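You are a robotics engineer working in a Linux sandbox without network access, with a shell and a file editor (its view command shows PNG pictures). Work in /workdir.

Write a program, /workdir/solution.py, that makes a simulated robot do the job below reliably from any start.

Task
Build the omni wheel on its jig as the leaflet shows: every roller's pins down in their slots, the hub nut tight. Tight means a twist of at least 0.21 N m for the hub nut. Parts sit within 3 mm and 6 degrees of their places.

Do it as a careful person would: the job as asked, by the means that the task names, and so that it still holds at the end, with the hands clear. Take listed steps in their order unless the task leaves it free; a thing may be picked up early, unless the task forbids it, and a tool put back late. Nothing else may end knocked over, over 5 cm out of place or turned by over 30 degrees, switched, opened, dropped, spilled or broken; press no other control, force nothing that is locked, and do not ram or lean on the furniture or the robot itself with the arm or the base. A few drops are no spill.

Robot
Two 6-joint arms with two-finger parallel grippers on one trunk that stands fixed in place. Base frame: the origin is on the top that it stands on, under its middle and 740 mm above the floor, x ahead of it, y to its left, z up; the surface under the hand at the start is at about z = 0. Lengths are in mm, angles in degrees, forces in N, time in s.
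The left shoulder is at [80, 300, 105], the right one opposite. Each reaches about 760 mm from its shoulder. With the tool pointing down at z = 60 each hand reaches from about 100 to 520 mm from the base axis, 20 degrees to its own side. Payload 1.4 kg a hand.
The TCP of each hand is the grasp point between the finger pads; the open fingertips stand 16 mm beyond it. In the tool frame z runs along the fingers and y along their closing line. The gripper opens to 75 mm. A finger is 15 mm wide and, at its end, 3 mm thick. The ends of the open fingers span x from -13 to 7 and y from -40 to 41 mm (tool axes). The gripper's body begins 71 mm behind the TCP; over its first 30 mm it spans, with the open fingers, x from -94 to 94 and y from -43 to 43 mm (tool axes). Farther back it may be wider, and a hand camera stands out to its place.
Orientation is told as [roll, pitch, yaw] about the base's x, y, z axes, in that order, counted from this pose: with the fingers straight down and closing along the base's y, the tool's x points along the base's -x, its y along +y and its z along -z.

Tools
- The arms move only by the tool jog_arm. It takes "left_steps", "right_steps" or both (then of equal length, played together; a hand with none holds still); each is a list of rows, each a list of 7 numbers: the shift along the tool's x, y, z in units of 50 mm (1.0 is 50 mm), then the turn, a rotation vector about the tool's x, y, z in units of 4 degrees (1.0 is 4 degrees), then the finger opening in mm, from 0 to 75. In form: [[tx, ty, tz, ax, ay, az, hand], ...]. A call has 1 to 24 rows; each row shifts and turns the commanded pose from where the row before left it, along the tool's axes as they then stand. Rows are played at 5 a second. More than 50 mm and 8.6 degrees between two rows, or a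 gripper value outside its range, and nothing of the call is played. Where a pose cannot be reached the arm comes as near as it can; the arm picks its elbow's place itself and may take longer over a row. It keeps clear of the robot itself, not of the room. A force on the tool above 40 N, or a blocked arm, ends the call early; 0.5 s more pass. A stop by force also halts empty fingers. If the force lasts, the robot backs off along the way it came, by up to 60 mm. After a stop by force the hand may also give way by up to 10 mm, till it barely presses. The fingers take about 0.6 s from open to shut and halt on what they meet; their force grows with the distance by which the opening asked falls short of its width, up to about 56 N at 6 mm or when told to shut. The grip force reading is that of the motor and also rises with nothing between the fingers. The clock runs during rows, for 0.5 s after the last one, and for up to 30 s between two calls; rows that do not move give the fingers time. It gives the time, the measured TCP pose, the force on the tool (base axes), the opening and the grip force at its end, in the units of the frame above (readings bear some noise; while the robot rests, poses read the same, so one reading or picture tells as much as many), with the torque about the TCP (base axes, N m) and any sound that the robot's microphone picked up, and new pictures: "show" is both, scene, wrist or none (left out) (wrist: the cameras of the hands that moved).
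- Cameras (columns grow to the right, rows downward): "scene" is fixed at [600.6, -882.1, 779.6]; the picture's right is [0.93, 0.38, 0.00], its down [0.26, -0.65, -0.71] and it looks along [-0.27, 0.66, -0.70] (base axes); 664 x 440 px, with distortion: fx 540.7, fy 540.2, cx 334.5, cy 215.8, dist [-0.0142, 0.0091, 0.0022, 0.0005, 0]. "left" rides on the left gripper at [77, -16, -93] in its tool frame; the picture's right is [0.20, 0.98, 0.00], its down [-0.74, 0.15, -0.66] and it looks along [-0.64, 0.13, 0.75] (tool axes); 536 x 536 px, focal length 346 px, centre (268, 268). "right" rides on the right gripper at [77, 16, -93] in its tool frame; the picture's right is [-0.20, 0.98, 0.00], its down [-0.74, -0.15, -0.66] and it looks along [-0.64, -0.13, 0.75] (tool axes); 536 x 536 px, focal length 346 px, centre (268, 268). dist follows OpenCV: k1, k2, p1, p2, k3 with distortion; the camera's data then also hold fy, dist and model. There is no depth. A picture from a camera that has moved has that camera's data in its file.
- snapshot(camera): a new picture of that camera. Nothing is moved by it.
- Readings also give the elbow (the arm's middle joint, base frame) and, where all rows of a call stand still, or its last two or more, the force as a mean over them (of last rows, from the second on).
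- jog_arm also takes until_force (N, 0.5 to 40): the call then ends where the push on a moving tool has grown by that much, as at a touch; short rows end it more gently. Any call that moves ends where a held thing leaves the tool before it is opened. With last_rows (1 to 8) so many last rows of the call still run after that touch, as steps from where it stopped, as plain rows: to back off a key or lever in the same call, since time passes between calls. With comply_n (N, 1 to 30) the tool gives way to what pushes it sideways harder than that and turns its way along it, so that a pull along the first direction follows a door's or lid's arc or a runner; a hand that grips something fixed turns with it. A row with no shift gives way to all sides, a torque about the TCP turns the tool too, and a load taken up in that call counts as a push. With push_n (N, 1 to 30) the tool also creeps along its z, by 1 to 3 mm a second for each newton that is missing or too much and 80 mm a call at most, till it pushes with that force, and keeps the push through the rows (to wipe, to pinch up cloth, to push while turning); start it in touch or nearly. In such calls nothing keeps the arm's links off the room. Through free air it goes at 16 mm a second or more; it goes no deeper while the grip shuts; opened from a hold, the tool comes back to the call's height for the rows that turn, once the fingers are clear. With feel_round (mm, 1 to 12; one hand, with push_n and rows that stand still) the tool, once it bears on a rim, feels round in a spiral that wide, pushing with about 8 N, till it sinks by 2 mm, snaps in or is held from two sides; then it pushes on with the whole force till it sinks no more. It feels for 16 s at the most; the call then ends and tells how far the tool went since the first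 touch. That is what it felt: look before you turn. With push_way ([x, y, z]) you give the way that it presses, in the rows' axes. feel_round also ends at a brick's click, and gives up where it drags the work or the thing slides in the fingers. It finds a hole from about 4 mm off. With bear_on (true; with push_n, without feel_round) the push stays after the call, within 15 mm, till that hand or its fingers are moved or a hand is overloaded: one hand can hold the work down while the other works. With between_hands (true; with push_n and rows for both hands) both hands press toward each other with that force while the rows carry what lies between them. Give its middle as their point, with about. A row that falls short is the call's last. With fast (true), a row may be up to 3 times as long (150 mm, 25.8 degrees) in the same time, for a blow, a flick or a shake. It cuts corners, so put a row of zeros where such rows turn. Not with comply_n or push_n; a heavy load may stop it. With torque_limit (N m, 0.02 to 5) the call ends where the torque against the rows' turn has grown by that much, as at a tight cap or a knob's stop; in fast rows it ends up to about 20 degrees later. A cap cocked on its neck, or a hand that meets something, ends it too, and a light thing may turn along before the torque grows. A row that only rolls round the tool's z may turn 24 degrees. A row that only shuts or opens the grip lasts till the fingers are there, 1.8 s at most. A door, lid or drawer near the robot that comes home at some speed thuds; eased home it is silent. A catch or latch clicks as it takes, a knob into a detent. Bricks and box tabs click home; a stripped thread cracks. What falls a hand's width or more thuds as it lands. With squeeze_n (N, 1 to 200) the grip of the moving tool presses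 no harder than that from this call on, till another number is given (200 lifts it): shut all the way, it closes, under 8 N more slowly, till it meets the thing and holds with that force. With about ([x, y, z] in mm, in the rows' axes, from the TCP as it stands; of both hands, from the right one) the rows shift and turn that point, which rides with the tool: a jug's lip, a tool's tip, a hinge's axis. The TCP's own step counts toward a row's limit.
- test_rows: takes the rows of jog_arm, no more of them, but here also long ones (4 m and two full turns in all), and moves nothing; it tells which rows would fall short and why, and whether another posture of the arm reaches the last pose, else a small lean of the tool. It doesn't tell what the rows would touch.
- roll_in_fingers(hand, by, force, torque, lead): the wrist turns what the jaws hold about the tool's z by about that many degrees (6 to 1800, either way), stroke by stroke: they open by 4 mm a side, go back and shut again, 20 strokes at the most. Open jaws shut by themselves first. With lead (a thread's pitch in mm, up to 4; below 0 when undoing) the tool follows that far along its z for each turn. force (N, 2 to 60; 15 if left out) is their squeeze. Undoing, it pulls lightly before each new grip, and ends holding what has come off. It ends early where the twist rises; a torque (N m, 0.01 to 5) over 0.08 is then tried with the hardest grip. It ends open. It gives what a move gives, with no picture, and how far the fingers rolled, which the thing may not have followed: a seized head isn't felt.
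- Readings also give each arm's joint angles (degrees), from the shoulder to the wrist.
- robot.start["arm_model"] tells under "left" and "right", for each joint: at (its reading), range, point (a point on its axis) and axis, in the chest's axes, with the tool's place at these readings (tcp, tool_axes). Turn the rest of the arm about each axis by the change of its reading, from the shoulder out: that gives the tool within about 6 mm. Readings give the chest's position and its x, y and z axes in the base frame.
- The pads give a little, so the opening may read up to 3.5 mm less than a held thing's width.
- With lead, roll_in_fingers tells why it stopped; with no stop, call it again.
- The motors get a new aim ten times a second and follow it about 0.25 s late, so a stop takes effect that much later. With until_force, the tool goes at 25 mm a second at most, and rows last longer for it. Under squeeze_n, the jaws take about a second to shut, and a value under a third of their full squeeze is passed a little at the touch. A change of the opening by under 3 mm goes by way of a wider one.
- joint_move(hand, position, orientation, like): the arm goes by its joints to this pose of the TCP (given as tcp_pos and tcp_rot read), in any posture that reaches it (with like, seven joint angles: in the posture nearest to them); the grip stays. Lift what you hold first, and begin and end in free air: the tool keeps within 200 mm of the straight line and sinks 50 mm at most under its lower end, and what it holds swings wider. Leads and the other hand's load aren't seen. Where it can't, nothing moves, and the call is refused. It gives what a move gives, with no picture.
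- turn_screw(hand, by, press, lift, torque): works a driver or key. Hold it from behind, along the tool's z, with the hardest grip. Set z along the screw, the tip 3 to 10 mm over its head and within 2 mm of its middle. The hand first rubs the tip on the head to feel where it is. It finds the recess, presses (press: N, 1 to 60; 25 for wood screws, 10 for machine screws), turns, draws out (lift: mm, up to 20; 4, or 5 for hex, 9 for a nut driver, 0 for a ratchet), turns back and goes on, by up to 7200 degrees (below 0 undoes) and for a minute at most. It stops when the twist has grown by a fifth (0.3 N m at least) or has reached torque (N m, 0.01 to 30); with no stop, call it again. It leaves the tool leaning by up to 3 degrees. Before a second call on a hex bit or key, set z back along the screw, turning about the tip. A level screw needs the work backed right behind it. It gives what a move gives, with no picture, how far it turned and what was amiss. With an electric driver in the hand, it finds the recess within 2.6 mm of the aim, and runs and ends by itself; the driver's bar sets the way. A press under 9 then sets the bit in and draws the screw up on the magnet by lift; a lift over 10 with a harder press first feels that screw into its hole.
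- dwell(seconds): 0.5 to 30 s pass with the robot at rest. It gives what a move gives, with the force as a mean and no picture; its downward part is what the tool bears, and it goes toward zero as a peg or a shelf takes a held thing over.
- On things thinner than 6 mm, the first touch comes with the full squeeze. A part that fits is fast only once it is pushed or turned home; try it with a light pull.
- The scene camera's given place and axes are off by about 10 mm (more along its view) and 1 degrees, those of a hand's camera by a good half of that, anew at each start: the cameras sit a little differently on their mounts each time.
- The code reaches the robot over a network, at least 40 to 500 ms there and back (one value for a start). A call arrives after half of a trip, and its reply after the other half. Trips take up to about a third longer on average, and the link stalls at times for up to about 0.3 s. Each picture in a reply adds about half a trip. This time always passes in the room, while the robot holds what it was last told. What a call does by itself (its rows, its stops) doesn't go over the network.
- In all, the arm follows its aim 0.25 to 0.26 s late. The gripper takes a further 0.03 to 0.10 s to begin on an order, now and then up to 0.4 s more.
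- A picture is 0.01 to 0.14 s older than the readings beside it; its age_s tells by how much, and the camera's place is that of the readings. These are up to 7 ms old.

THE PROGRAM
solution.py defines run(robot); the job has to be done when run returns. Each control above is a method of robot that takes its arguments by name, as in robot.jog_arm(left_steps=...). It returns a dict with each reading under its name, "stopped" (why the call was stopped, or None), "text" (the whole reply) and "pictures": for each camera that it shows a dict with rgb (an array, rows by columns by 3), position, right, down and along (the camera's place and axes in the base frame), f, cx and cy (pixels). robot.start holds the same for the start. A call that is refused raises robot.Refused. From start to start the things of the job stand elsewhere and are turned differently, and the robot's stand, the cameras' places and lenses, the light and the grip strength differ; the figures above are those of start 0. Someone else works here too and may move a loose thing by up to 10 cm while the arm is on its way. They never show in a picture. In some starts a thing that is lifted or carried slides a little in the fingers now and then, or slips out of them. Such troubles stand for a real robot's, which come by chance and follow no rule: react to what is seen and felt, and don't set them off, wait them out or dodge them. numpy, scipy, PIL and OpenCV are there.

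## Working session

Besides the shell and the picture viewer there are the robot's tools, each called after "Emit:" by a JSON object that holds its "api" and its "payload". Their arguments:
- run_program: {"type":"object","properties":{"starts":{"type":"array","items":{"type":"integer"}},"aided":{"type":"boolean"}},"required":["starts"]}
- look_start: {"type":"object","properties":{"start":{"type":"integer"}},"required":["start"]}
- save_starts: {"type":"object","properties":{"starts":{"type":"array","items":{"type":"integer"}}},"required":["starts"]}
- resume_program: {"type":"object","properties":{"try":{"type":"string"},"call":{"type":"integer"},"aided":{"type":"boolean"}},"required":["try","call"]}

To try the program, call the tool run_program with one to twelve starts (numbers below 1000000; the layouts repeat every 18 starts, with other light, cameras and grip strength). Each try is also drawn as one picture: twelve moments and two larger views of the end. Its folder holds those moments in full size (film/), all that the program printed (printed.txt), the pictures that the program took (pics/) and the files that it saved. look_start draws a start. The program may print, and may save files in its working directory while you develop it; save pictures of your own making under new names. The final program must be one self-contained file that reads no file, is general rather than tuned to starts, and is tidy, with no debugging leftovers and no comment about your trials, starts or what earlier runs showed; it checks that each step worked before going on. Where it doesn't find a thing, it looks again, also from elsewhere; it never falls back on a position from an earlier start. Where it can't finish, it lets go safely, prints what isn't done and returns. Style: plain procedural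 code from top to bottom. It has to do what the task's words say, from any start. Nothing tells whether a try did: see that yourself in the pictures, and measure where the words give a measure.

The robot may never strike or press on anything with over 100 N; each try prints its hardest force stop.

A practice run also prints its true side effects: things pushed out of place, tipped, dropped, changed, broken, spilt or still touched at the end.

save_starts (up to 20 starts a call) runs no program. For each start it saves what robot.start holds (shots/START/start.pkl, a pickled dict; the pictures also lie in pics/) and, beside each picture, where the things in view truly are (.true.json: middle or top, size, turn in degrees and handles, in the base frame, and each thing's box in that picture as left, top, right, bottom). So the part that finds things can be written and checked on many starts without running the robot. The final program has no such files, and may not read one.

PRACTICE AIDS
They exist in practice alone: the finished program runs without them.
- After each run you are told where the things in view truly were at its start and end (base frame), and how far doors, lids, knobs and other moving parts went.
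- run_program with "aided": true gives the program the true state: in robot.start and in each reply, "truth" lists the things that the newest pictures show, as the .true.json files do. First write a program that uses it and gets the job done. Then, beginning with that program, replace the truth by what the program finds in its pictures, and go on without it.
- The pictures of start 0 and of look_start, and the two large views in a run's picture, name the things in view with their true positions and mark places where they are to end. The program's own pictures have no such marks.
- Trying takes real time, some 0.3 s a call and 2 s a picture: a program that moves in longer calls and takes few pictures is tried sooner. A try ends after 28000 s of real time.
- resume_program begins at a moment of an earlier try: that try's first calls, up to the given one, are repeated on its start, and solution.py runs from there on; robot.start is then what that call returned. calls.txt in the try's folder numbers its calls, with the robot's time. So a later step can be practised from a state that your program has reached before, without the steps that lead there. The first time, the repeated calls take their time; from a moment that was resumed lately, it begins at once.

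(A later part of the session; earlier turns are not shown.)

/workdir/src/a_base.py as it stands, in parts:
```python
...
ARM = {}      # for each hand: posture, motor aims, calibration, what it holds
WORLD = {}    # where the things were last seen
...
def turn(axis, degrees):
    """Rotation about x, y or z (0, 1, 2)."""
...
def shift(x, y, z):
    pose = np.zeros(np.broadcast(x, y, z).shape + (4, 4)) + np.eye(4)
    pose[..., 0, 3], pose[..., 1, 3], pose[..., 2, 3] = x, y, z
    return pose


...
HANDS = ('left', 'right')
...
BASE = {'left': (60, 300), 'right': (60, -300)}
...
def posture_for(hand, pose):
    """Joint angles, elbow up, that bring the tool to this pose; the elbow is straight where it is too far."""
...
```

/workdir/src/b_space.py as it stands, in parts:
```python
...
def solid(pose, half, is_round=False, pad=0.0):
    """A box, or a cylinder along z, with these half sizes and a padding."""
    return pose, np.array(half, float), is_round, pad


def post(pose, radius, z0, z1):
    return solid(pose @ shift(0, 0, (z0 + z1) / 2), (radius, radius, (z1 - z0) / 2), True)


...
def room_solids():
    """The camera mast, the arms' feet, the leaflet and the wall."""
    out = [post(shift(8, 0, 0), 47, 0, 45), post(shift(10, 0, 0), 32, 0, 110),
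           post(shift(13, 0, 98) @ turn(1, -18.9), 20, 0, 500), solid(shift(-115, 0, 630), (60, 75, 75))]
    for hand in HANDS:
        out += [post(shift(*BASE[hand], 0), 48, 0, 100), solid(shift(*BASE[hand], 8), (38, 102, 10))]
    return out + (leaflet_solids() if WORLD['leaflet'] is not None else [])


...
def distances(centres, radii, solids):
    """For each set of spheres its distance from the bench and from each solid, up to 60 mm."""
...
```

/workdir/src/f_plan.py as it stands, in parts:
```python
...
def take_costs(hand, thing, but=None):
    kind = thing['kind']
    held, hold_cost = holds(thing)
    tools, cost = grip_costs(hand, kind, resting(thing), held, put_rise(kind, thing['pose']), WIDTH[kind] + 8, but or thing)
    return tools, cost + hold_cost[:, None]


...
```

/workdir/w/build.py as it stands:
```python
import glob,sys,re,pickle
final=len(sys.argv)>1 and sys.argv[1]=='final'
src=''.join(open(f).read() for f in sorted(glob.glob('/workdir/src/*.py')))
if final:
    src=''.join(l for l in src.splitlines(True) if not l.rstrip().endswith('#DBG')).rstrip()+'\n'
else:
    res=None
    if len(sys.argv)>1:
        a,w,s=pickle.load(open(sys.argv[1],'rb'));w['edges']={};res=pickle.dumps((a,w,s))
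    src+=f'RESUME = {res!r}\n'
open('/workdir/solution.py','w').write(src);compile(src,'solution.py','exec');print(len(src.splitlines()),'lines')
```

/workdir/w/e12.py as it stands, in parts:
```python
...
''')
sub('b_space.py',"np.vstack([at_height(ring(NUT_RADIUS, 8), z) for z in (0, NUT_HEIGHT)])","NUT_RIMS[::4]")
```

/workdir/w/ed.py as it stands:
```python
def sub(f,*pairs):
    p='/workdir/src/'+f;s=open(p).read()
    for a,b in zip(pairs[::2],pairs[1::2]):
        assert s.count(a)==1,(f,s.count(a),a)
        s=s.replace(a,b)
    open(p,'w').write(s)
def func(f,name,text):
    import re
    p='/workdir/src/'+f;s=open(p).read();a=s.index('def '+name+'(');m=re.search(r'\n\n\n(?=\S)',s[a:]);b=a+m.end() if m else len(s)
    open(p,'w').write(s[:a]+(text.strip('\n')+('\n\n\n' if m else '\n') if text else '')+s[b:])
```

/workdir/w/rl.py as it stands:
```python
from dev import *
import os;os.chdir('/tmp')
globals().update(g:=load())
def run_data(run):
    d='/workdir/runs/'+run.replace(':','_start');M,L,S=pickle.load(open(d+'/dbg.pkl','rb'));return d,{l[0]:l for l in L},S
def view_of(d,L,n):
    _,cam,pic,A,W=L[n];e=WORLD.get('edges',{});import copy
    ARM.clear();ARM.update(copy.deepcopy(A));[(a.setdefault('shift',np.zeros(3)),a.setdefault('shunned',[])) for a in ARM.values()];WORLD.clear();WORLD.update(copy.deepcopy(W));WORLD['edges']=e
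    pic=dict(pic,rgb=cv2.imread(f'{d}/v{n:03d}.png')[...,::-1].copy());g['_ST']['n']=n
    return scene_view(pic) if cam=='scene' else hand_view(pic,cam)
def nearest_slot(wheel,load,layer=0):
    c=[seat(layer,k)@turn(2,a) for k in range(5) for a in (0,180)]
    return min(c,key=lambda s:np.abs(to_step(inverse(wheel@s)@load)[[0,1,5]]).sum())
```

View /workdir/w/a.png

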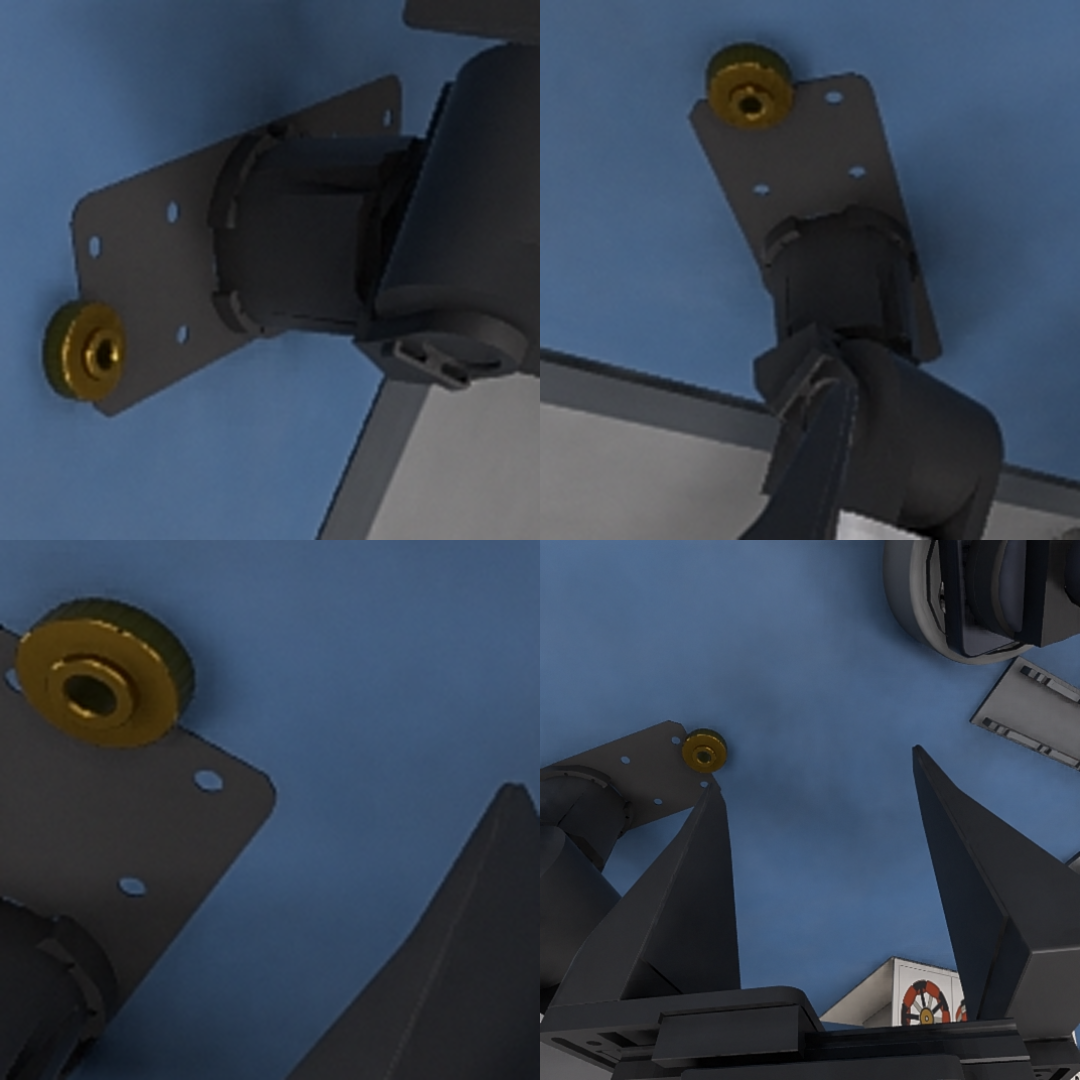

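```bash
cd /workdir/w; cat dev.py | head -30; python3 - <<'E'
from ed import *
sub('b_space.py',"""    for hand in HANDS:
        out += [post(shift(*BASE[hand], 0), 48, 0, 100), solid(shift(*BASE[hand], 8), (38, 102, 10))]
""","""    out += [post(shift(*BASE[hand], 0), 48, 0, 100) for hand in HANDS]
""")
E
cat > t80.py <<'E'
from rl import *
d,L,S=run_data('035:111')
v=view_of(d,L,161)
print([(t['kind'],t['pose'][:3,3]) for t in WORLD['loose']])
nut=[t for t in WORLD['loose'] if t['kind']=='nut']
WORLD['loose']=[]
th={'kind':'nut','pose':shift(53,-194,15)@turn(0,180),'sure':True,'failed':0}
for h in HANDS:
    tools,c=take_costs(h,th);k=np.unravel_index(c.argmin(),c.shape);print(h,c.min(),k,posture_for(h,tools[k]))
WORLD['leaflet']=None;WORLD['wheel']=None;WORLD['cradles']=[]
for h in HANDS: ARM[h]['offset']=np.zeros(6);ARM[h]['shift']=np.zeros(3);ARM[h]['shunned']=[]
for name,kind,P in (('nut up','nut',np.eye(4)),('nut down','nut',shift(0,0,15)@turn(0,180)),('roller0','roller',shift(0,0,11)),('roller90','roller',shift(0,0,11)@turn(2,90))):
    print(name)
    for x in range(200,-161,-30):
        row=[]
        for y in range(480,-1,-30):
            th={'kind':kind,'pose':shift(x,y,0)@P,'sure':True,'failed':0}
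            free=distances(np.array([[[x,y,10.]]]),np.array([12.]),room_solids())[0,1:].min()
            c=min(take_costs(h,th)[1].min() for h in HANDS)
            row.append('   #' if free<0 else f'{min(c,999):4.0f}' if np.isfinite(c) else '   .')
        print(f'{x:5d}',''.join(row))
E
time python3 t80.py
```

```text
import glob,pickle,json,numpy as np,cv2,sys,time
np.set_printoptions(suppress=True,linewidth=170,precision=2)
def load(upto='z'):
    g={'__name__':'sol'}
    for f in sorted(glob.glob('/workdir/src/*.py')):
        if f.split('/')[-1][0]<=upto: exec(compile(open(f).read(),f,'exec'),g)
    g.pop('__name__');g['RESUME']=None;return g
def start(s): return pickle.load(open(f'/workdir/shots/{s}/start.pkl','rb'))
def truth(s):
    out={}
    for k in (s%18,s%18+18):
      for f in glob.glob(f'/workdir/shots/{k}/pics/*.true.json'):
        for t in json.load(open(f))['things']: out[(t['name'],round(t['centre'][0]/4),round(t['centre'][1]/4))]=t
    return list(out.values())
def mont(ims,cols,path='/workdir/w/a.png'):
    h=max(i.shape[0] for i in ims);w=max(i.shape[1] for i in ims);M=np.zeros(((len(ims)+cols-1)//cols*h,cols*w,3),np.uint8)
    for k,i in enumerate(ims): M[k//cols*h:k//cols*h+i.shape[0],k%cols*w:k%cols*w+i.shape[1]]=i
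    cv2.imwrite(path,M)
[('nut', array([129.2, -53.8,   0.0]))]
left 10.749820826464838 (np.int64(1), np.int64(1)) [-96.0  54.6  48.5  77.0  -0.0  96.0]
right 5.03879895256229 (np.int64(143), np.int64(13)) [ 69.8 -25.4 149.3  59.6  -3.6  45.7]
nut up
  200    1   1   1   1   1   1   1   1   1   1   1   1   1   1   1   1   1
  170    1   1   1   1   1   1   1   1   1   1   1   1   1   1   1   1   1
  140    1   1   1   1   2   .   .   .   3   1   1   1   1   1   1   1   1
  110    1   1   1   1   .   #   #   #   .   1   1   1   1   1   1   1   1
   80    1   1   1  14   .   #   #   #   .  14   1   1   1   1   1   2   9
   50    1   1   1   .   .   #   #   #   .  22   1   1   1   1   3   #   #
   20    1   1   1   3   .   #   #   #   .   3   1   1   1   1  10   #   #
  -10    1   1   1   1   .   .   .   .  13   1   1   1   1   1  10   #   #
  -40    1   1   1   1   1   3   3   1   1   1   1   1   1   1   1   #   #
  -70    1   1   1   1   1  10   1   1   1   1   1   1   1   1   1   7  11
 -100    1   1   1   1   5  11   1   1   1   1   1   1   1   1   1   1   1
 -130    1   1   1   1  11  11   1   1   1   1   1   1   1   1   1   1   1
 -160    1   1   1  10  15  11   2   1   1   1   1   1   1   1   1   1   1
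nut down
  200    5   5   5   5   5   5   5   5   5   5   5   5   5   5   5   5   5
  170    5   5   5   5   5   5   5   5   5   5   5   5   5   5   5   5   5
  140    5   5   5   5   5  10  17  11   5   5   5   5   5   5   5   5   5
  110    5   5   5   5  19   #   #   #  19   5   5   5   5   5   5   5   5
   80    5   5   5   6   .   #   #   #   .   6   5   5   5   5   5   5   6
   50    5   5   5   8   .   #   #   #   .   8   5   5   5   5   5   #   #
   20    5   5   5   6  33   #   #   #  40   5   5   5   5   5  12   #   #
  -10    5   5   5   5  13  21  45  21   6   5   5   5   5   5  12   #   #
  -40    5   5   5   5   5   5   5   5   5   5   5   5   5   5   5   #   #
  -70    5   5   5   5   5   5   5   5   5   5   5   5   5   5   5   5  14
 -100    5   5   5   5   5   5   5   5   5   5   5   5   5   5   5   5   5
 -130    5   5   5   5   5   5   5   5   5   5   5   5   5   5   5   5   5
 -160    5   5   5   5   6   6   5   5   5   5   5   5   5   5   5   5   5
roller0
  200    0   0   0   2  11  25  25   9   1   0   0   0   0   0   0   0   0
  170    0   0   0   9  24   .   .  23   7   0   0   0   0   0   0   0   0
  140    0   0   0  10  29   .   .  38  11   0   0   0   0   0   0   0   3
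  110    0   0   0  10  27   #   #   #  12   1   0   0   0   0   0   3  11
   80    0   0   0  10   .   #   #   #   .   9   0   0   0   0   0   9  16
   50    0   0   0  10   .   #   #   #   .  10   0   0   0   0   3   #   #
   20    0   0   0   2  15   #   #   #  29   7   0   0   0   1   .   #   #
  -10    0   0   0   0  11  39   .   .  23  10   0   0   0   1   .   #   #
  -40    0   0   0   3  13  44   .   .  28  11   0   0   0   0   1   #   #
  -70    0   0   1  10  23  62   .  40  14   3   0   0   0   0   0   9  29
 -100    0   1   6  15  30  47  19  11   2   0   0   0   0   0   0   3  16
 -130    0   4  14  18  43  40  14   7   0   0   0   0   0   0   0   0   3
 -160    3  11  16  26  68  46  18   8   0   0   0   0   0   0   0   0   0
roller90
  200    0   0   0   0   0   0   0   0   0   0   0   0   0   0   0   0   0
  170    0   0   0   0   0   0   0   0   0   1   0   0   0   0   0   0   0
  140    0   0   0   1   1  11  13  12  13  13   9   1   0   0   0   0   0
  110    0   1  10  14  14   #   #   #  38  19  14   5   0   0   0   0   0
   80    0   6  27  50  57   #   #   #   .  23  20  11   7   4   1   4  13
   50    1  19   .   .   .   #   #   #   .  27  43  24  28  21  15   #   #
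   20    0  11  40   .   .   #   #   #  23  22  19  28  32  18  17   #   #
  -10    0   2  13  22  23  18  22  15   6   6   2   7   9  15  17   #   #
  -40    0   0   2   7   6   2   2   1   0   0   0   3   9  14  18   #   #
  -70    0   0   0   0   0   2   0   0   0   0   0   0   1   8  13  17  26
 -100    0   0   0   0   3   3   0   0   0   0   0   0   0   1   3   9  15
 -130    0   0   0   1   6   3   0   0   0   0   0   0   0   0   1   3   9
 -160    0   0   1   4  17   6   1   0   0   0   0   0   0   0   0   0   3
real	0m29.805s
user	0m29.660s
sys	0m0.106s
```

```bash
cd /workdir; python3 w/build.py runs/035_start111/cp390.pkl; grep -n -E " p(11[6-9]|1[2-5][0-9]) " runs/035_start101/log.txt | cut -c1-210 | head -90
```

```text
2226 lines
221: 523.0 c286 p116 travel left [-76.0 -10.0 126.0  53.0  17.0  57.0] 1
222: 530.7 c289 p117 take: not where it was
223: 530.7 c289 p117 SHUN left [-79.4  -5.3 132.2  41.6  16.4  54.1]
224: 530.7 c289 p117 CHECKPOINT roller14 cpu 64
225: 530.7 c289 p117 PLAN roller 17.08 [89.5 37.6 16.1] 0
226: 530.7 c289 p117 travel left [-72.0   4.0 113.0  64.0  23.0  61.0] 1
227: 533.6 c291 p118 take roller [  0.1  -0.6 -40.4  -0.0   0.2   0.0] at [89.5 38.4 16.3] [-0.0  0.0  1.0]
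228: 535.9 c293 p119 take roller [  2.7  -0.1 -19.6   0.2   0.1  -0.3] at [88.5 38.1 16.5] [-0.0  0.0  1.0]
229: 538.1 c294 p119 take settled [0.2 0.3 0.1 0.3 0.2 0.2] [-75.4   6.5 120.0  53.1  23.3  56.5]
230: 541.7 c297 p120 held 20.60 [-0.3 -0.1  1.5  0.1 -0.4 -0.4]
231: 541.7 c297 p120 travel left [-46.0  50.0  38.0  73.0  -2.0 -17.0] 2
232: 547.0 c298 p120  line up 15.50 [1.0 0.0 0.0 0.0 0.0 0.0]
233: 547.0 c299 p121    miss [ 0.9 -5.5 21.9  0.1 -0.0 -0.7] held [-1.2 -0.1 11.7] wheel [ 384.5 -113.1    0.4   -0.1    0.3   24.0] [-0.1 -0.1  0.4] 20.60
234: 549.2 c301 p122    miss [ 0.5  0.8 10.4 -0.1  0.6 -0.2] held [-1.6  0.1 12.2] wheel [ 383.7 -113.2    0.4   -0.0    0.2   24.0] [ 1.6 -2.2  0.4] 20.60
235: 551.3 c303 p123    miss [-0.7  2.0 12.2  0.3  0.6  0.0] held [-1.7  0.1 12.2] wheel [ 382.2 -114.8    0.7   -0.1    0.3   23.7] [ 1.6 -1.9  0.4] 20.60
236: 554.7 c305 p124    miss [-0.2 -0.5 16.9 -0.6  0.2  0.2] held [-1.7  0.0 12.2] wheel [ 382.8 -114.2    0.2   -0.1    0.2   23.8] [ 0.7 -0.3  0.3] 20.60
237: 557.8 c307 p125    miss [ 0.2  0.1 17.7 -0.4  0.1  0.1] held [-1.6  0.0 12.1] wheel [ 382.3 -114.6   -0.0   -0.1    0.2   23.8] [ 1.5 -0.8  0.3] 20.60
238: 560.9 c309 p126    miss [-0.2 -0.5 16.6 -0.6  0.2 -0.1] held [-1.6  0.0 12.1] wheel [ 383.5 -113.3    0.0    0.0    0.2   24.0] [-0.2 -0.5 -0.8] 20.60
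239: 564.0 c311 p127    miss [-0.4  0.2 15.0 -0.3  0.4 -0.0] held [-1.6  0.0 12.1] wheel [ 383.3 -113.5    0.1   -0.1    0.3   23.9] [-0.1 -1.0  0.2] 20.60
240: 567.4 c312 p127   sink 7 1
241: 567.4 c313 p128    miss [-2.7 -0.2 14.7 -0.8 10.5  0.9] held [ 0.7 -0.7  6.7] wheel [ 383.8 -113.7    0.3   -0.2    0.2   23.9] [0.7 0.1 0.3] 20.60
242: 570.8 c314 p128   sink 7 1.50
243: 570.8 c315 p129    miss [-3.7 -0.6 15.8 -0.9 10.9  1.8] held [ 1.8 -1.0  5.1] wheel [ 383.9 -113.9   -0.4   -0.1    0.2   22.4] [0.1 0.0 1.8] 20.60
244: 570.8 c315 p129  line up 15.50 [1.7 0.0 0.0 0.0 0.0 0.0]
245: 570.8 c316 p130    miss [ 1.1  0.1 10.2  0.1  0.3  0.5] held [-1.6  0.0 12.1] wheel [ 384.0 -113.9   -0.3   -0.1    0.2   22.5] [0.1 0.0 1.8] 20.60
246: 574.0 c318 p131    miss [ 1.2  0.1 14.9 -0.0 -0.2  0.1] held [-1.7  0.1 12.3] wheel [ 383.5 -114.3    0.3   -0.1    0.1   22.3] [ 1.1 -1.1  0.8] 20.60
247: 577.1 c320 p132    miss [ 0.0  0.1 13.8 -0.1  0.1 -0.1] held [-1.6  0.0 12.2] wheel [ 383.3 -114.0    0.1   -0.0    0.2   22.4] [ 0.7 -1.5  0.7] 20.60
248: 580.5 c321 p132   sink 7 1
249: 580.5 c322 p133    miss [-0.1 -0.3 15.3  0.0  0.4  0.1] held [-0.6 -0.1 11.0] wheel [ 383.3 -114.5   -0.1   -0.2    0.2   22.3] [-0.8  0.5 -0.8] 20.60
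250: 583.9 c323 p133   sink 7 1.50
251: 583.9 c324 p134    miss [-0.2 -0.1 11.1  0.2  0.6  0.1] held [-0.5 -0.1 10.9] wheel [ 383.9 -113.6   -0.7   -0.0    0.3   22.3] [ 0.3 -1.8  1.9] 20.60
252: 583.9 c324 p134  line up 15.50 [0.3 0.0 0.0 0.0 0.0 0.0]
253: 583.9 c325 p135    miss [ 2.5  0.0 10.4  0.1  0.2  0.4] held [-1.5  0.0 12.1] wheel [ 383.8 -113.6   -0.7   -0.0    0.3   22.3] [ 0.3 -1.8  1.9] 20.60
254: 587.1 c327 p136    miss [-0.1  0.5 10.8  0.2  0.7 -0.0] held [-1.6  0.0 12.1] wheel [ 383.2 -114.2    0.2   -0.1    0.2   22.4] [ 1.1 -0.5  0.4] 20.60
255: 590.7 c329 p137    miss [ 1.1 -0.3 17.8 -0.2 -0.1 -0.1] held [-1.7  0.0 12.3] wheel [ 383.1 -113.9    0.2   -0.0    0.2   22.5] [-0.8  0.4 -0.7] 20.60
256: 594.1 c331 p138    miss [ 0.2 -0.2 17.0 -0.1  0.3  0.1] held [-1.6  0.1 12.2] wheel [ 383.2 -114.1    0.2   -0.1    0.2   22.4] [-1.3  1.2 -0.1] 20.60
257: 597.5 c332 p138   sink 7 1
258: 597.5 c333 p139    miss [-0.7 -0.2 10.9  0.2  1.4  0.2] held [-0.5 -0.1 10.8] wheel [ 383.1 -114.0   -0.5   -0.0    0.3   22.2] [-1.6  2.5 -0.6] 20.60
259: 600.9 c334 p139   sink 7 1.50
260: 600.9 c335 p140    miss [-0.0  0.1  4.8  0.5  1.7 -0.2] held [-0.4 -0.2 10.7] wheel [ 383.5 -114.0    0.2   -0.1    0.2   22.3] [ 0.7 -0.7  0.0] 20.60
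261: 604.3 c336 p140   sink 0 1
262: 604.3 c337 p141    miss [ 0.8 -0.2  5.2  0.4  1.5  0.1] held [-0.6 -0.1 11.0] wheel [ 384.1 -113.6   -0.2   -0.0    0.2   22.2] [-4.1  3.4 -1.6] 20.60
263: 607.7 c338 p141   sink 0 1.50
264: 607.7 c339 p142    miss [-2.6 -0.6  5.1  0.0  9.9  0.6] held [ 1.3 -0.9  6.3] wheel [ 383.9 -113.5   -0.1   -0.0    0.3   22.2] [-0.1  0.1  1.1] 20.60
265: 611.0 c340 p142   sink 0 2
266: 611.0 c341 p143    miss [-2.6 -0.5  5.0  0.1  9.7  0.2] held [ 1.4 -0.9  6.4] wheel [ 384.0 -114.1    0.1   -0.1    0.1   22.0] [-2.2  2.4 -1.0] 20.50
267: 611.0 c341 p143  line up 15.50 [2.4 0.0 0.0 0.0 0.0 0.0]
268: 611.0 c342 p144    miss [-1.2  0.1  1.2  0.7  1.9 -0.7] held [-0.8 -0.1 11.2] wheel [ 384.1 -114.2    0.1   -0.1    0.1   22.0] [-2.2  2.4 -1.0] 20.50
269: 614.4 c344 p145    miss [ 1.1 -0.6 17.5 -0.2 -0.3 -0.0] held [-1.5 -0.0 12.0] wheel [ 383.4 -114.2   -0.2   -0.0    0.1   22.2] [-1.6  1.8 -0.6] 20.50
270: 617.7 c346 p146    miss [ 1.3  0.3 17.8  0.2 -0.3  0.1] held [-1.6  0.0 12.2] wheel [ 383.1 -114.6    0.3   -0.1    0.1   22.1] [ 1.1 -0.5  0.6] 20.50
271: 620.8 c348 p147    miss [ 0.5  0.3 13.6  0.4  0.3  0.1] held [-1.8  0.1 12.3] wheel [ 383.3 -114.4   -0.0   -0.2    0.2   22.1] [ 0.2  0.3 -0.3] 20.50
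272: 624.2 c350 p148    miss [-0.3  0.1 12.2  0.3  0.5 -0.1] held [-1.6  0.0 12.1] wheel [ 382.9 -114.4   -0.1   -0.1    0.2   22.1] [ 1.2 -0.8  0.0] 20.50
273: 627.6 c352 p149    miss [-0.1  0.1 20.6  0.1 -0.3  0.1] held [-1.5 -0.0 12.1] wheel [ 383.6 -113.8   -0.1   -0.1    0.1   22.1] [-1.3  0.2 -0.9] 21.00
274: 629.7 c354 p150    miss [-0.8 -0.6 11.9 -0.0  0.3 -0.2] held [-1.6  0.0 12.1] wheel [ 384.3 -113.4    0.1   -0.1    0.1   22.3] [ 1.0 -1.7  0.4] 21.00
275: 632.8 c355 p150   sink 7 1
276: 632.8 c356 p151    miss [ 0.5 -0.6 11.8  0.2  0.6 -0.4] held [-1.2  0.0 11.7] wheel [ 384.5 -113.1   -0.1   -0.0    0.1   22.3] [ 0.9 -0.2  0.7] 21.00
277: 636.2 c357 p151   sink 7 1.50
278: 636.2 c358 p152    miss [-0.6  0.6  6.7  0.6  1.5  0.0] held [-1.1 -0.0 11.5] wheel [ 383.7 -113.9   -0.1   -0.0    0.2   22.2] [-1.1  0.7 -1.0] 21.00
279: 639.6 c359 p152   sink 0 1
280: 639.6 c360 p153    miss [-0.7 -0.0  4.9  0.6  1.8  0.2] held [-1.0 -0.0 11.4] wheel [ 383.2 -114.4   -0.2   -0.0    0.2   22.1] [-1.7  1.9 -0.8] 21.00
281: 642.9 c361 p153   sink 0 1.50
282: 642.9 c362 p154    miss [-1.2  0.1  3.4  0.8  2.4 -0.2] held [-0.7 -0.1 11.1] wheel [ 383.2 -114.5   -0.3   -0.0    0.2   22.1] [-2.7  2.4 -0.9] 21.00
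283: 647.2 c365 p155 SEATED [-1.6 -0.3 -0.1 -0.0 -0.3 -0.2] 0.99
284: 647.2 c365 p155 travel left [ -43.0   34.0   62.0   69.0    2.0 -100.0] 3
285: 652.4 c367 p156 SEATED [-0.8 -1.2 -0.4  0.0  0.5  0.6] 0.79
286: 652.4 c367 p156 SEATED [-1.3 -0.1 -1.7  0.0  1.3 -0.7] 0.96
287: 652.4 c367 p156 SEATED [ 0.4  0.2 -0.7 -0.0 -2.0 -0.1] 0.95
288: 652.4 c367 p156 SEATED [ 0.1 -0.4 -0.3 -0.0  0.4  0.9] 0.89
289: 652.4 c367 p156 SEATED [ 0.3 -1.5 -0.9  0.0 -0.6  0.2] 0.83
290: 652.4 c367 p156 STRAYS roller []
291: 652.4 c367 p156 CHECKPOINT cover cpu 78
292: 652.4 c367 p156 park left [-10.0 -18.0 110.0  78.0   0.0 -80.0] True
293: 656.7 c368 p156 travel right [  13.0   40.0   53.0   79.0    1.0 -101.0] 1
294: 661.6 c370 p157 PLAN cover 2.08 [ 551.4 -254.7    2.0] 0
295: 661.6 c370 p157 travel right [ 40.0  22.0  76.0  82.0   0.0 -98.0] 2
296: 665.5 c372 p158 travel right [ 5.0 61.0 23.0 86.0  0.0  3.0] 2
297: 671.4 c374 p159 take cover [ -2.3  -2.2 -46.0   0.1  -0.3   0.1] at [ 552.0 -252.4    1.5] [-0.0 -0.0  1.0]
```

Emit:
{"api": "resume_program", "payload": {"try": "035_start111", "call": 390}}

```text
start 111: the program ran to its end; ended at 2422 s after 335 calls; force stops 1, the hardest at 40 N; side effects: none; picture: runs/036_start111/film.png
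truly, at the start (base frame, mm): middle spoke plate middle [674.0, 277.0, 16.0], turned -129.0 degrees; cover plate middle [299.0, -38.0, 10.0], turned 24.0 degrees; roller middle [421.0, 325.0, 16.0], turned -145.0 degrees; roller middle [384.0, 298.0, 16.0], turned -145.0 degrees; roller middle [346.0, 272.0, 16.0], turned -145.0 degrees; roller middle [309.0, 245.0, 16.0], turned -145.0 degrees; roller middle [271.0, 219.0, 16.0], turned -145.0 degrees; roller middle [227.0, 163.0, 16.0], turned -133.0 degrees; roller middle [196.0, 129.0, 16.0], turned -133.0 degrees; roller middle [165.0, 96.0, 16.0], turned -133.0 degrees; roller middle [133.0, 62.0, 16.0], turned -133.0 degrees; roller middle [102.0, 28.0, 16.0], turned -133.0 degrees; hub nut middle [77.0, -89.0, 8.0], turned -26.0 degrees; roller holder middle [346.0, 272.0, 9.0], turned -145.0 degrees; wheel hub middle [383.0, 114.0, 72.0], turned -135.0 degrees; roller holder middle [165.0, 96.0, 9.0], turned -133.0 degrees
truly, at the end (base frame, mm): middle spoke plate middle [381.0, 113.0, 70.0], turned -136.0 degrees; cover plate middle [382.0, 114.0, 88.0], turned 80.0 degrees; roller middle [333.0, 106.0, 75.0], turned -172.0 degrees; roller middle [425.0, 91.0, 75.0], turned -28.0 degrees; roller middle [347.0, 79.0, 51.0], turned -136.0 degrees; roller middle [338.0, 136.0, 51.0], turned 153.0 degrees; roller middle [373.0, 65.0, 75.0], turned -100.0 degrees; roller middle [359.0, 157.0, 75.0], turned -64.0 degrees; roller middle [417.0, 147.0, 75.0], turned -136.0 degrees; hub nut middle [53.0, -194.0, 8.0], turned -8.0 degrees; roller holder middle [164.0, 96.0, 9.0], turned -133.0 degrees; wheel hub middle [383.0, 114.0, 72.0], turned -135.0 degrees; roller holder middle [346.0, 272.0, 9.0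], turned -145.0 degrees
Not finished: the nut does not go onto the shaft. Still to mount: 0 rollers and no plate; the nut is not tight.
```

```bash
cd /workdir; cut -c1-220 runs/036_start111/log.txt | grep -v -E "travel|park|STRAYS" | head -60; head -30 runs/036_start111/log.txt | cut -c1-200
```

```text
 703.2 c390 p160 CHECKPOINT nut cpu 2
 711.4 c393 p161 collar 1.05 0 33.00
 711.4 c393 p161 PLAN nut inf [  51.8 -192.1   15.6] 0
 714.2 c395 p162 RIGHTING 178.95 -> 97 44.12 right 129 [256.0  44.0  16.7]
 753.1 c398 p163 STOP None ['right hand out of reach, approached as far as the arm can'] 46.10 [ 0.7 -0.2  0.0]
 753.1 c398 p163 SHUN right [ 30.1   1.7 150.1  60.1 -24.7  35.3]
 753.1 c398 p163 CHECKPOINT nut cpu 43
 753.1 c398 p163 PLAN nut inf [  51.8 -192.1   15.6] 0
 756.4 c400 p164 RIGHTING 178.95 -> 97 52.39 right 129 [256.0  44.0  16.7]
 792.0 c402 p165 collar 178.51 35.40 0
 792.0 c402 p165 take nut [ -0.3   4.8 -43.8   1.2   1.2   0.7] at [  52.4 -195.5   17.9] [-0.0 -0.0 -1.0]
 793.5 c403 p165 STOP None ['right hand out of reach, approached as far as the arm can'] 46.10 [ 0.9  0.3 -0.2]
 793.5 c404 p166 collar 178.23 34.40 0
 793.5 c404 p166 take nut [  1.5   5.0 -39.5   1.0   0.7   0.7] at [  52.5 -195.3   18.0] [-0.0 -0.0 -1.0]
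 795.0 c405 p166 STOP None ['right hand out of reach, approached as far as the arm can'] 46.10 [ 0.2  0.7 -0.2]
 796.1 c406 p166 STOP None ['right hand out of reach, approached as far as the arm can'] 46.10 [-1.7 -0.3 -0.1]
 797.2 c407 p166 STOP None ['right hand out of reach, approached as far as the arm can'] 46.10 [ 0.5 -0.9  0.5]
 798.3 c408 p166 STOP None ['right hand out of reach, approached as far as the arm can'] 46.10 [-0.7 -0.8 -0.5]
 799.5 c409 p166 STOP None ['right hand out of reach, approached as far as the arm can'] 46.10 [-0.1 -0.5  0.8]
 799.5 c409 p166 take settled [ 3.6 21.9 18.9 -5.5 -0.6  0.3] [ 81.2  26.6 117.2  80.7  -5.9   6.7]
 802.6 c410 p166 take: not held 0.20
 802.6 c410 p166 SHUN right [ 81.0  26.6 117.2  80.7  -5.9   7.0]
 806.0 c412 p166 CHECKPOINT nut cpu 88
 809.2 c414 p167 collar 2.05 0 36.00
 809.2 c414 p167 PLAN nut inf [  52.9 -193.0   16.9] 0
 813.1 c416 p168 RIGHTING 177.95 -> 97 40.26 right 129 [256.0  44.0  16.7]
 851.4 c418 p168 STOP None ['right hand out of reach, approached as far as the arm can'] 46.10 [1.0 0.4 0.5]
 851.4 c418 p168 SHUN right [129.7  13.6 135.3  66.4  15.3 -21.7]
 851.4 c418 p168 CHECKPOINT nut cpu 137
 851.4 c418 p168 PLAN nut inf [  52.9 -193.0   16.9] 0
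 853.3 c419 p168 STOP None ['right hand out of reach, approached as far as the arm can'] 46.10 [-0.2  0.5  0.5]
 861.3 c422 p169 RIGHTING 177.95 -> 97 50.37 right 129 [256.0  44.0  16.7]
 900.8 c424 p169 STOP None ['right hand out of reach, approached as far as the arm can'] 46.10 [-0.6  0.1  0.1]
 900.8 c424 p169 SHUN right [144.8   6.7 143.3  62.5  20.8 -29.1]
 900.8 c424 p169 CHECKPOINT nut cpu 183
 900.8 c424 p169 PLAN nut inf [  52.9 -193.0   16.9] 0
 908.6 c427 p170 RIGHTING 177.95 -> 97 60.97 right 131 [256.0  44.0  16.7]
 941.3 c428 p170 STOP None ['right hand out of reach, approached as far as the arm can'] 46.10 [-0.1 -0.2 -0.2]
 941.3 c428 p170 SHUN right [ 45.8   6.8 142.3  62.9 -19.8  27.9]
 941.3 c428 p170 CHECKPOINT nut cpu 229
 941.3 c428 p170 PLAN nut inf [  52.9 -193.0   16.9] 0
 944.6 c430 p171 RIGHTING 177.95 -> 97 71.84 right 131 [256.0  44.0  16.7]
 977.1 c431 p171 STOP None ['right hand out of reach, approached as far as the arm can'] 46.10 [ 0.2 -1.0  1.0]
 977.1 c432 p172 collar 174.51 34.80 0
 977.1 c432 p172 take nut [ -1.7  -6.0 -57.1  -2.2  -7.4  -0.3] at [  50.5 -195.6   15.9] [-0.1  0.1 -1.0]
 978.4 c433 p172 STOP None ['right hand out of reach, approached as far as the arm can'] 46.10 [ 0.2 -0.2  0.8]
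 978.4 c434 p173 collar 174.38 34.80 0
 978.4 c434 p173 take nut [ -0.8  -6.4 -55.6  -2.6  -7.1  -0.3] at [  50.4 -195.5   15.9] [-0.1  0.1 -1.0]
 979.8 c435 p173 STOP None ['right hand out of reach, approached as far as the arm can'] 46.10 [ 0.2 -0.1  0.9]
 980.9 c436 p173 STOP None ['right hand out of reach, approached as far as the arm can'] 46.10 [ 0.5 -0.7 -0.1]
 982.0 c437 p173 STOP None ['right hand out of reach, approached as far as the arm can'] 46.10 [ 0.1 -0.8 -0.8]
 983.1 c438 p173 STOP None ['right hand out of reach, approached as far as the arm can'] 46.10 [-0.7 -1.2  0.0]
 984.2 c439 p173 STOP None ['right hand out of reach, approached as far as the arm can'] 46.10 [-0.2 -1.2  0.4]
 984.2 c439 p173 take settled [22.4 23.6 32.3  2.7  2.3 -0.9] [ 63.1  18.2 121.5  78.8 -12.8  10.1]
 987.3 c440 p173 take: not held 0.10
 987.3 c440 p173 SHUN right [ 63.1  18.3 121.5  78.8 -12.8  10.1]
 990.9 c442 p173 CHECKPOINT nut cpu 275
1006.8 c449 p176 collar 3.42 0 26.00
1006.8 c449 p176 PLAN nut inf [  49.9 -196.9   23.9] 0
1010.5 c451 p177 RIGHTING 176.58 -> 97 47.69 left 17 [292.0   8.0  16.7]
 703.2 c390 p160 CHECKPOINT nut cpu 2
 703.2 c390 p160 park left [-70.0 -28.0  90.0  68.0   0.0 -80.0] True
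 707.5 c391 p160 travel right [ 61.0 -17.0 120.0  69.0  -2.0  94.0] 1
 711.4 c393 p161 collar 1.05 0 33.00
 711.4 c393 p161 PLAN nut inf [  51.8 -192.1   15.6] 0
 711.4 c393 p161 park right [ 50.0 -18.0 110.0  78.0   0.0  80.0] True
 714.2 c395 p162 RIGHTING 178.95 -> 97 44.12 right 129 [256.0  44.0  16.7]
 714.2 c395 p162 travel right [ 44.0  34.0  61.0  69.0  -2.0 100.0] 1
 747.4 c397 p163 travel right [ 25.0  -1.0 141.0  74.0 -22.0  30.0] 4
 753.1 c398 p163 STOP None ['right hand out of reach, approached as far as the arm can'] 46.10 [ 0.7 -0.2  0.0]
 753.1 c398 p163 SHUN right [ 30.1   1.7 150.1  60.1 -24.7  35.3]
 753.1 c398 p163 CHECKPOINT nut cpu 43
 753.1 c398 p163 PLAN nut inf [  51.8 -192.1   15.6] 0
 753.1 c398 p163 park right [ 20.0 -18.0 110.0  78.0   0.0  80.0] True
 756.4 c400 p164 RIGHTING 178.95 -> 97 52.39 right 129 [256.0  44.0  16.7]
 756.4 c400 p164 travel right [ 81.0  22.0 116.0  83.0  -5.0   7.0] 1
 792.0 c402 p165 collar 178.51 35.40 0
 792.0 c402 p165 take nut [ -0.3   4.8 -43.8   1.2   1.2   0.7] at [  52.4 -195.5   17.9] [-0.0 -0.0 -1.0]
 793.5 c403 p165 STOP None ['right hand out of reach, approached as far as the arm can'] 46.10 [ 0.9  0.3 -0.2]
 793.5 c404 p166 collar 178.23 34.40 0
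 793.5 c404 p166 take nut [  1.5   5.0 -39.5   1.0   0.7   0.7] at [  52.5 -195.3   18.0] [-0.0 -0.0 -1.0]
 795.0 c405 p166 STOP None ['right hand out of reach, approached as far as the arm can'] 46.10 [ 0.2  0.7 -0.2]
 796.1 c406 p166 STOP None ['right hand out of reach, approached as far as the arm can'] 46.10 [-1.7 -0.3 -0.1]
 797.2 c407 p166 STOP None ['right hand out of reach, approached as far as the arm can'] 46.10 [ 0.5 -0.9  0.5]
 798.3 c408 p166 STOP None ['right hand out of reach, approached as far as the arm can'] 46.10 [-0.7 -0.8 -0.5]
 799.5 c409 p166 STOP None ['right hand out of reach, approached as far as the arm can'] 46.10 [-0.1 -0.5  0.8]
 799.5 c409 p166 take settled [ 3.6 21.9 18.9 -5.5 -0.6  0.3] [ 81.2  26.6 117.2  80.7  -5.9   6.7]
 802.6 c410 p166 take: not held 0.20
 802.6 c410 p166 SHUN right [ 81.0  26.6 117.2  80.7  -5.9   7.0]
 806.0 c412 p166 CHECKPOINT nut cpu 88
```

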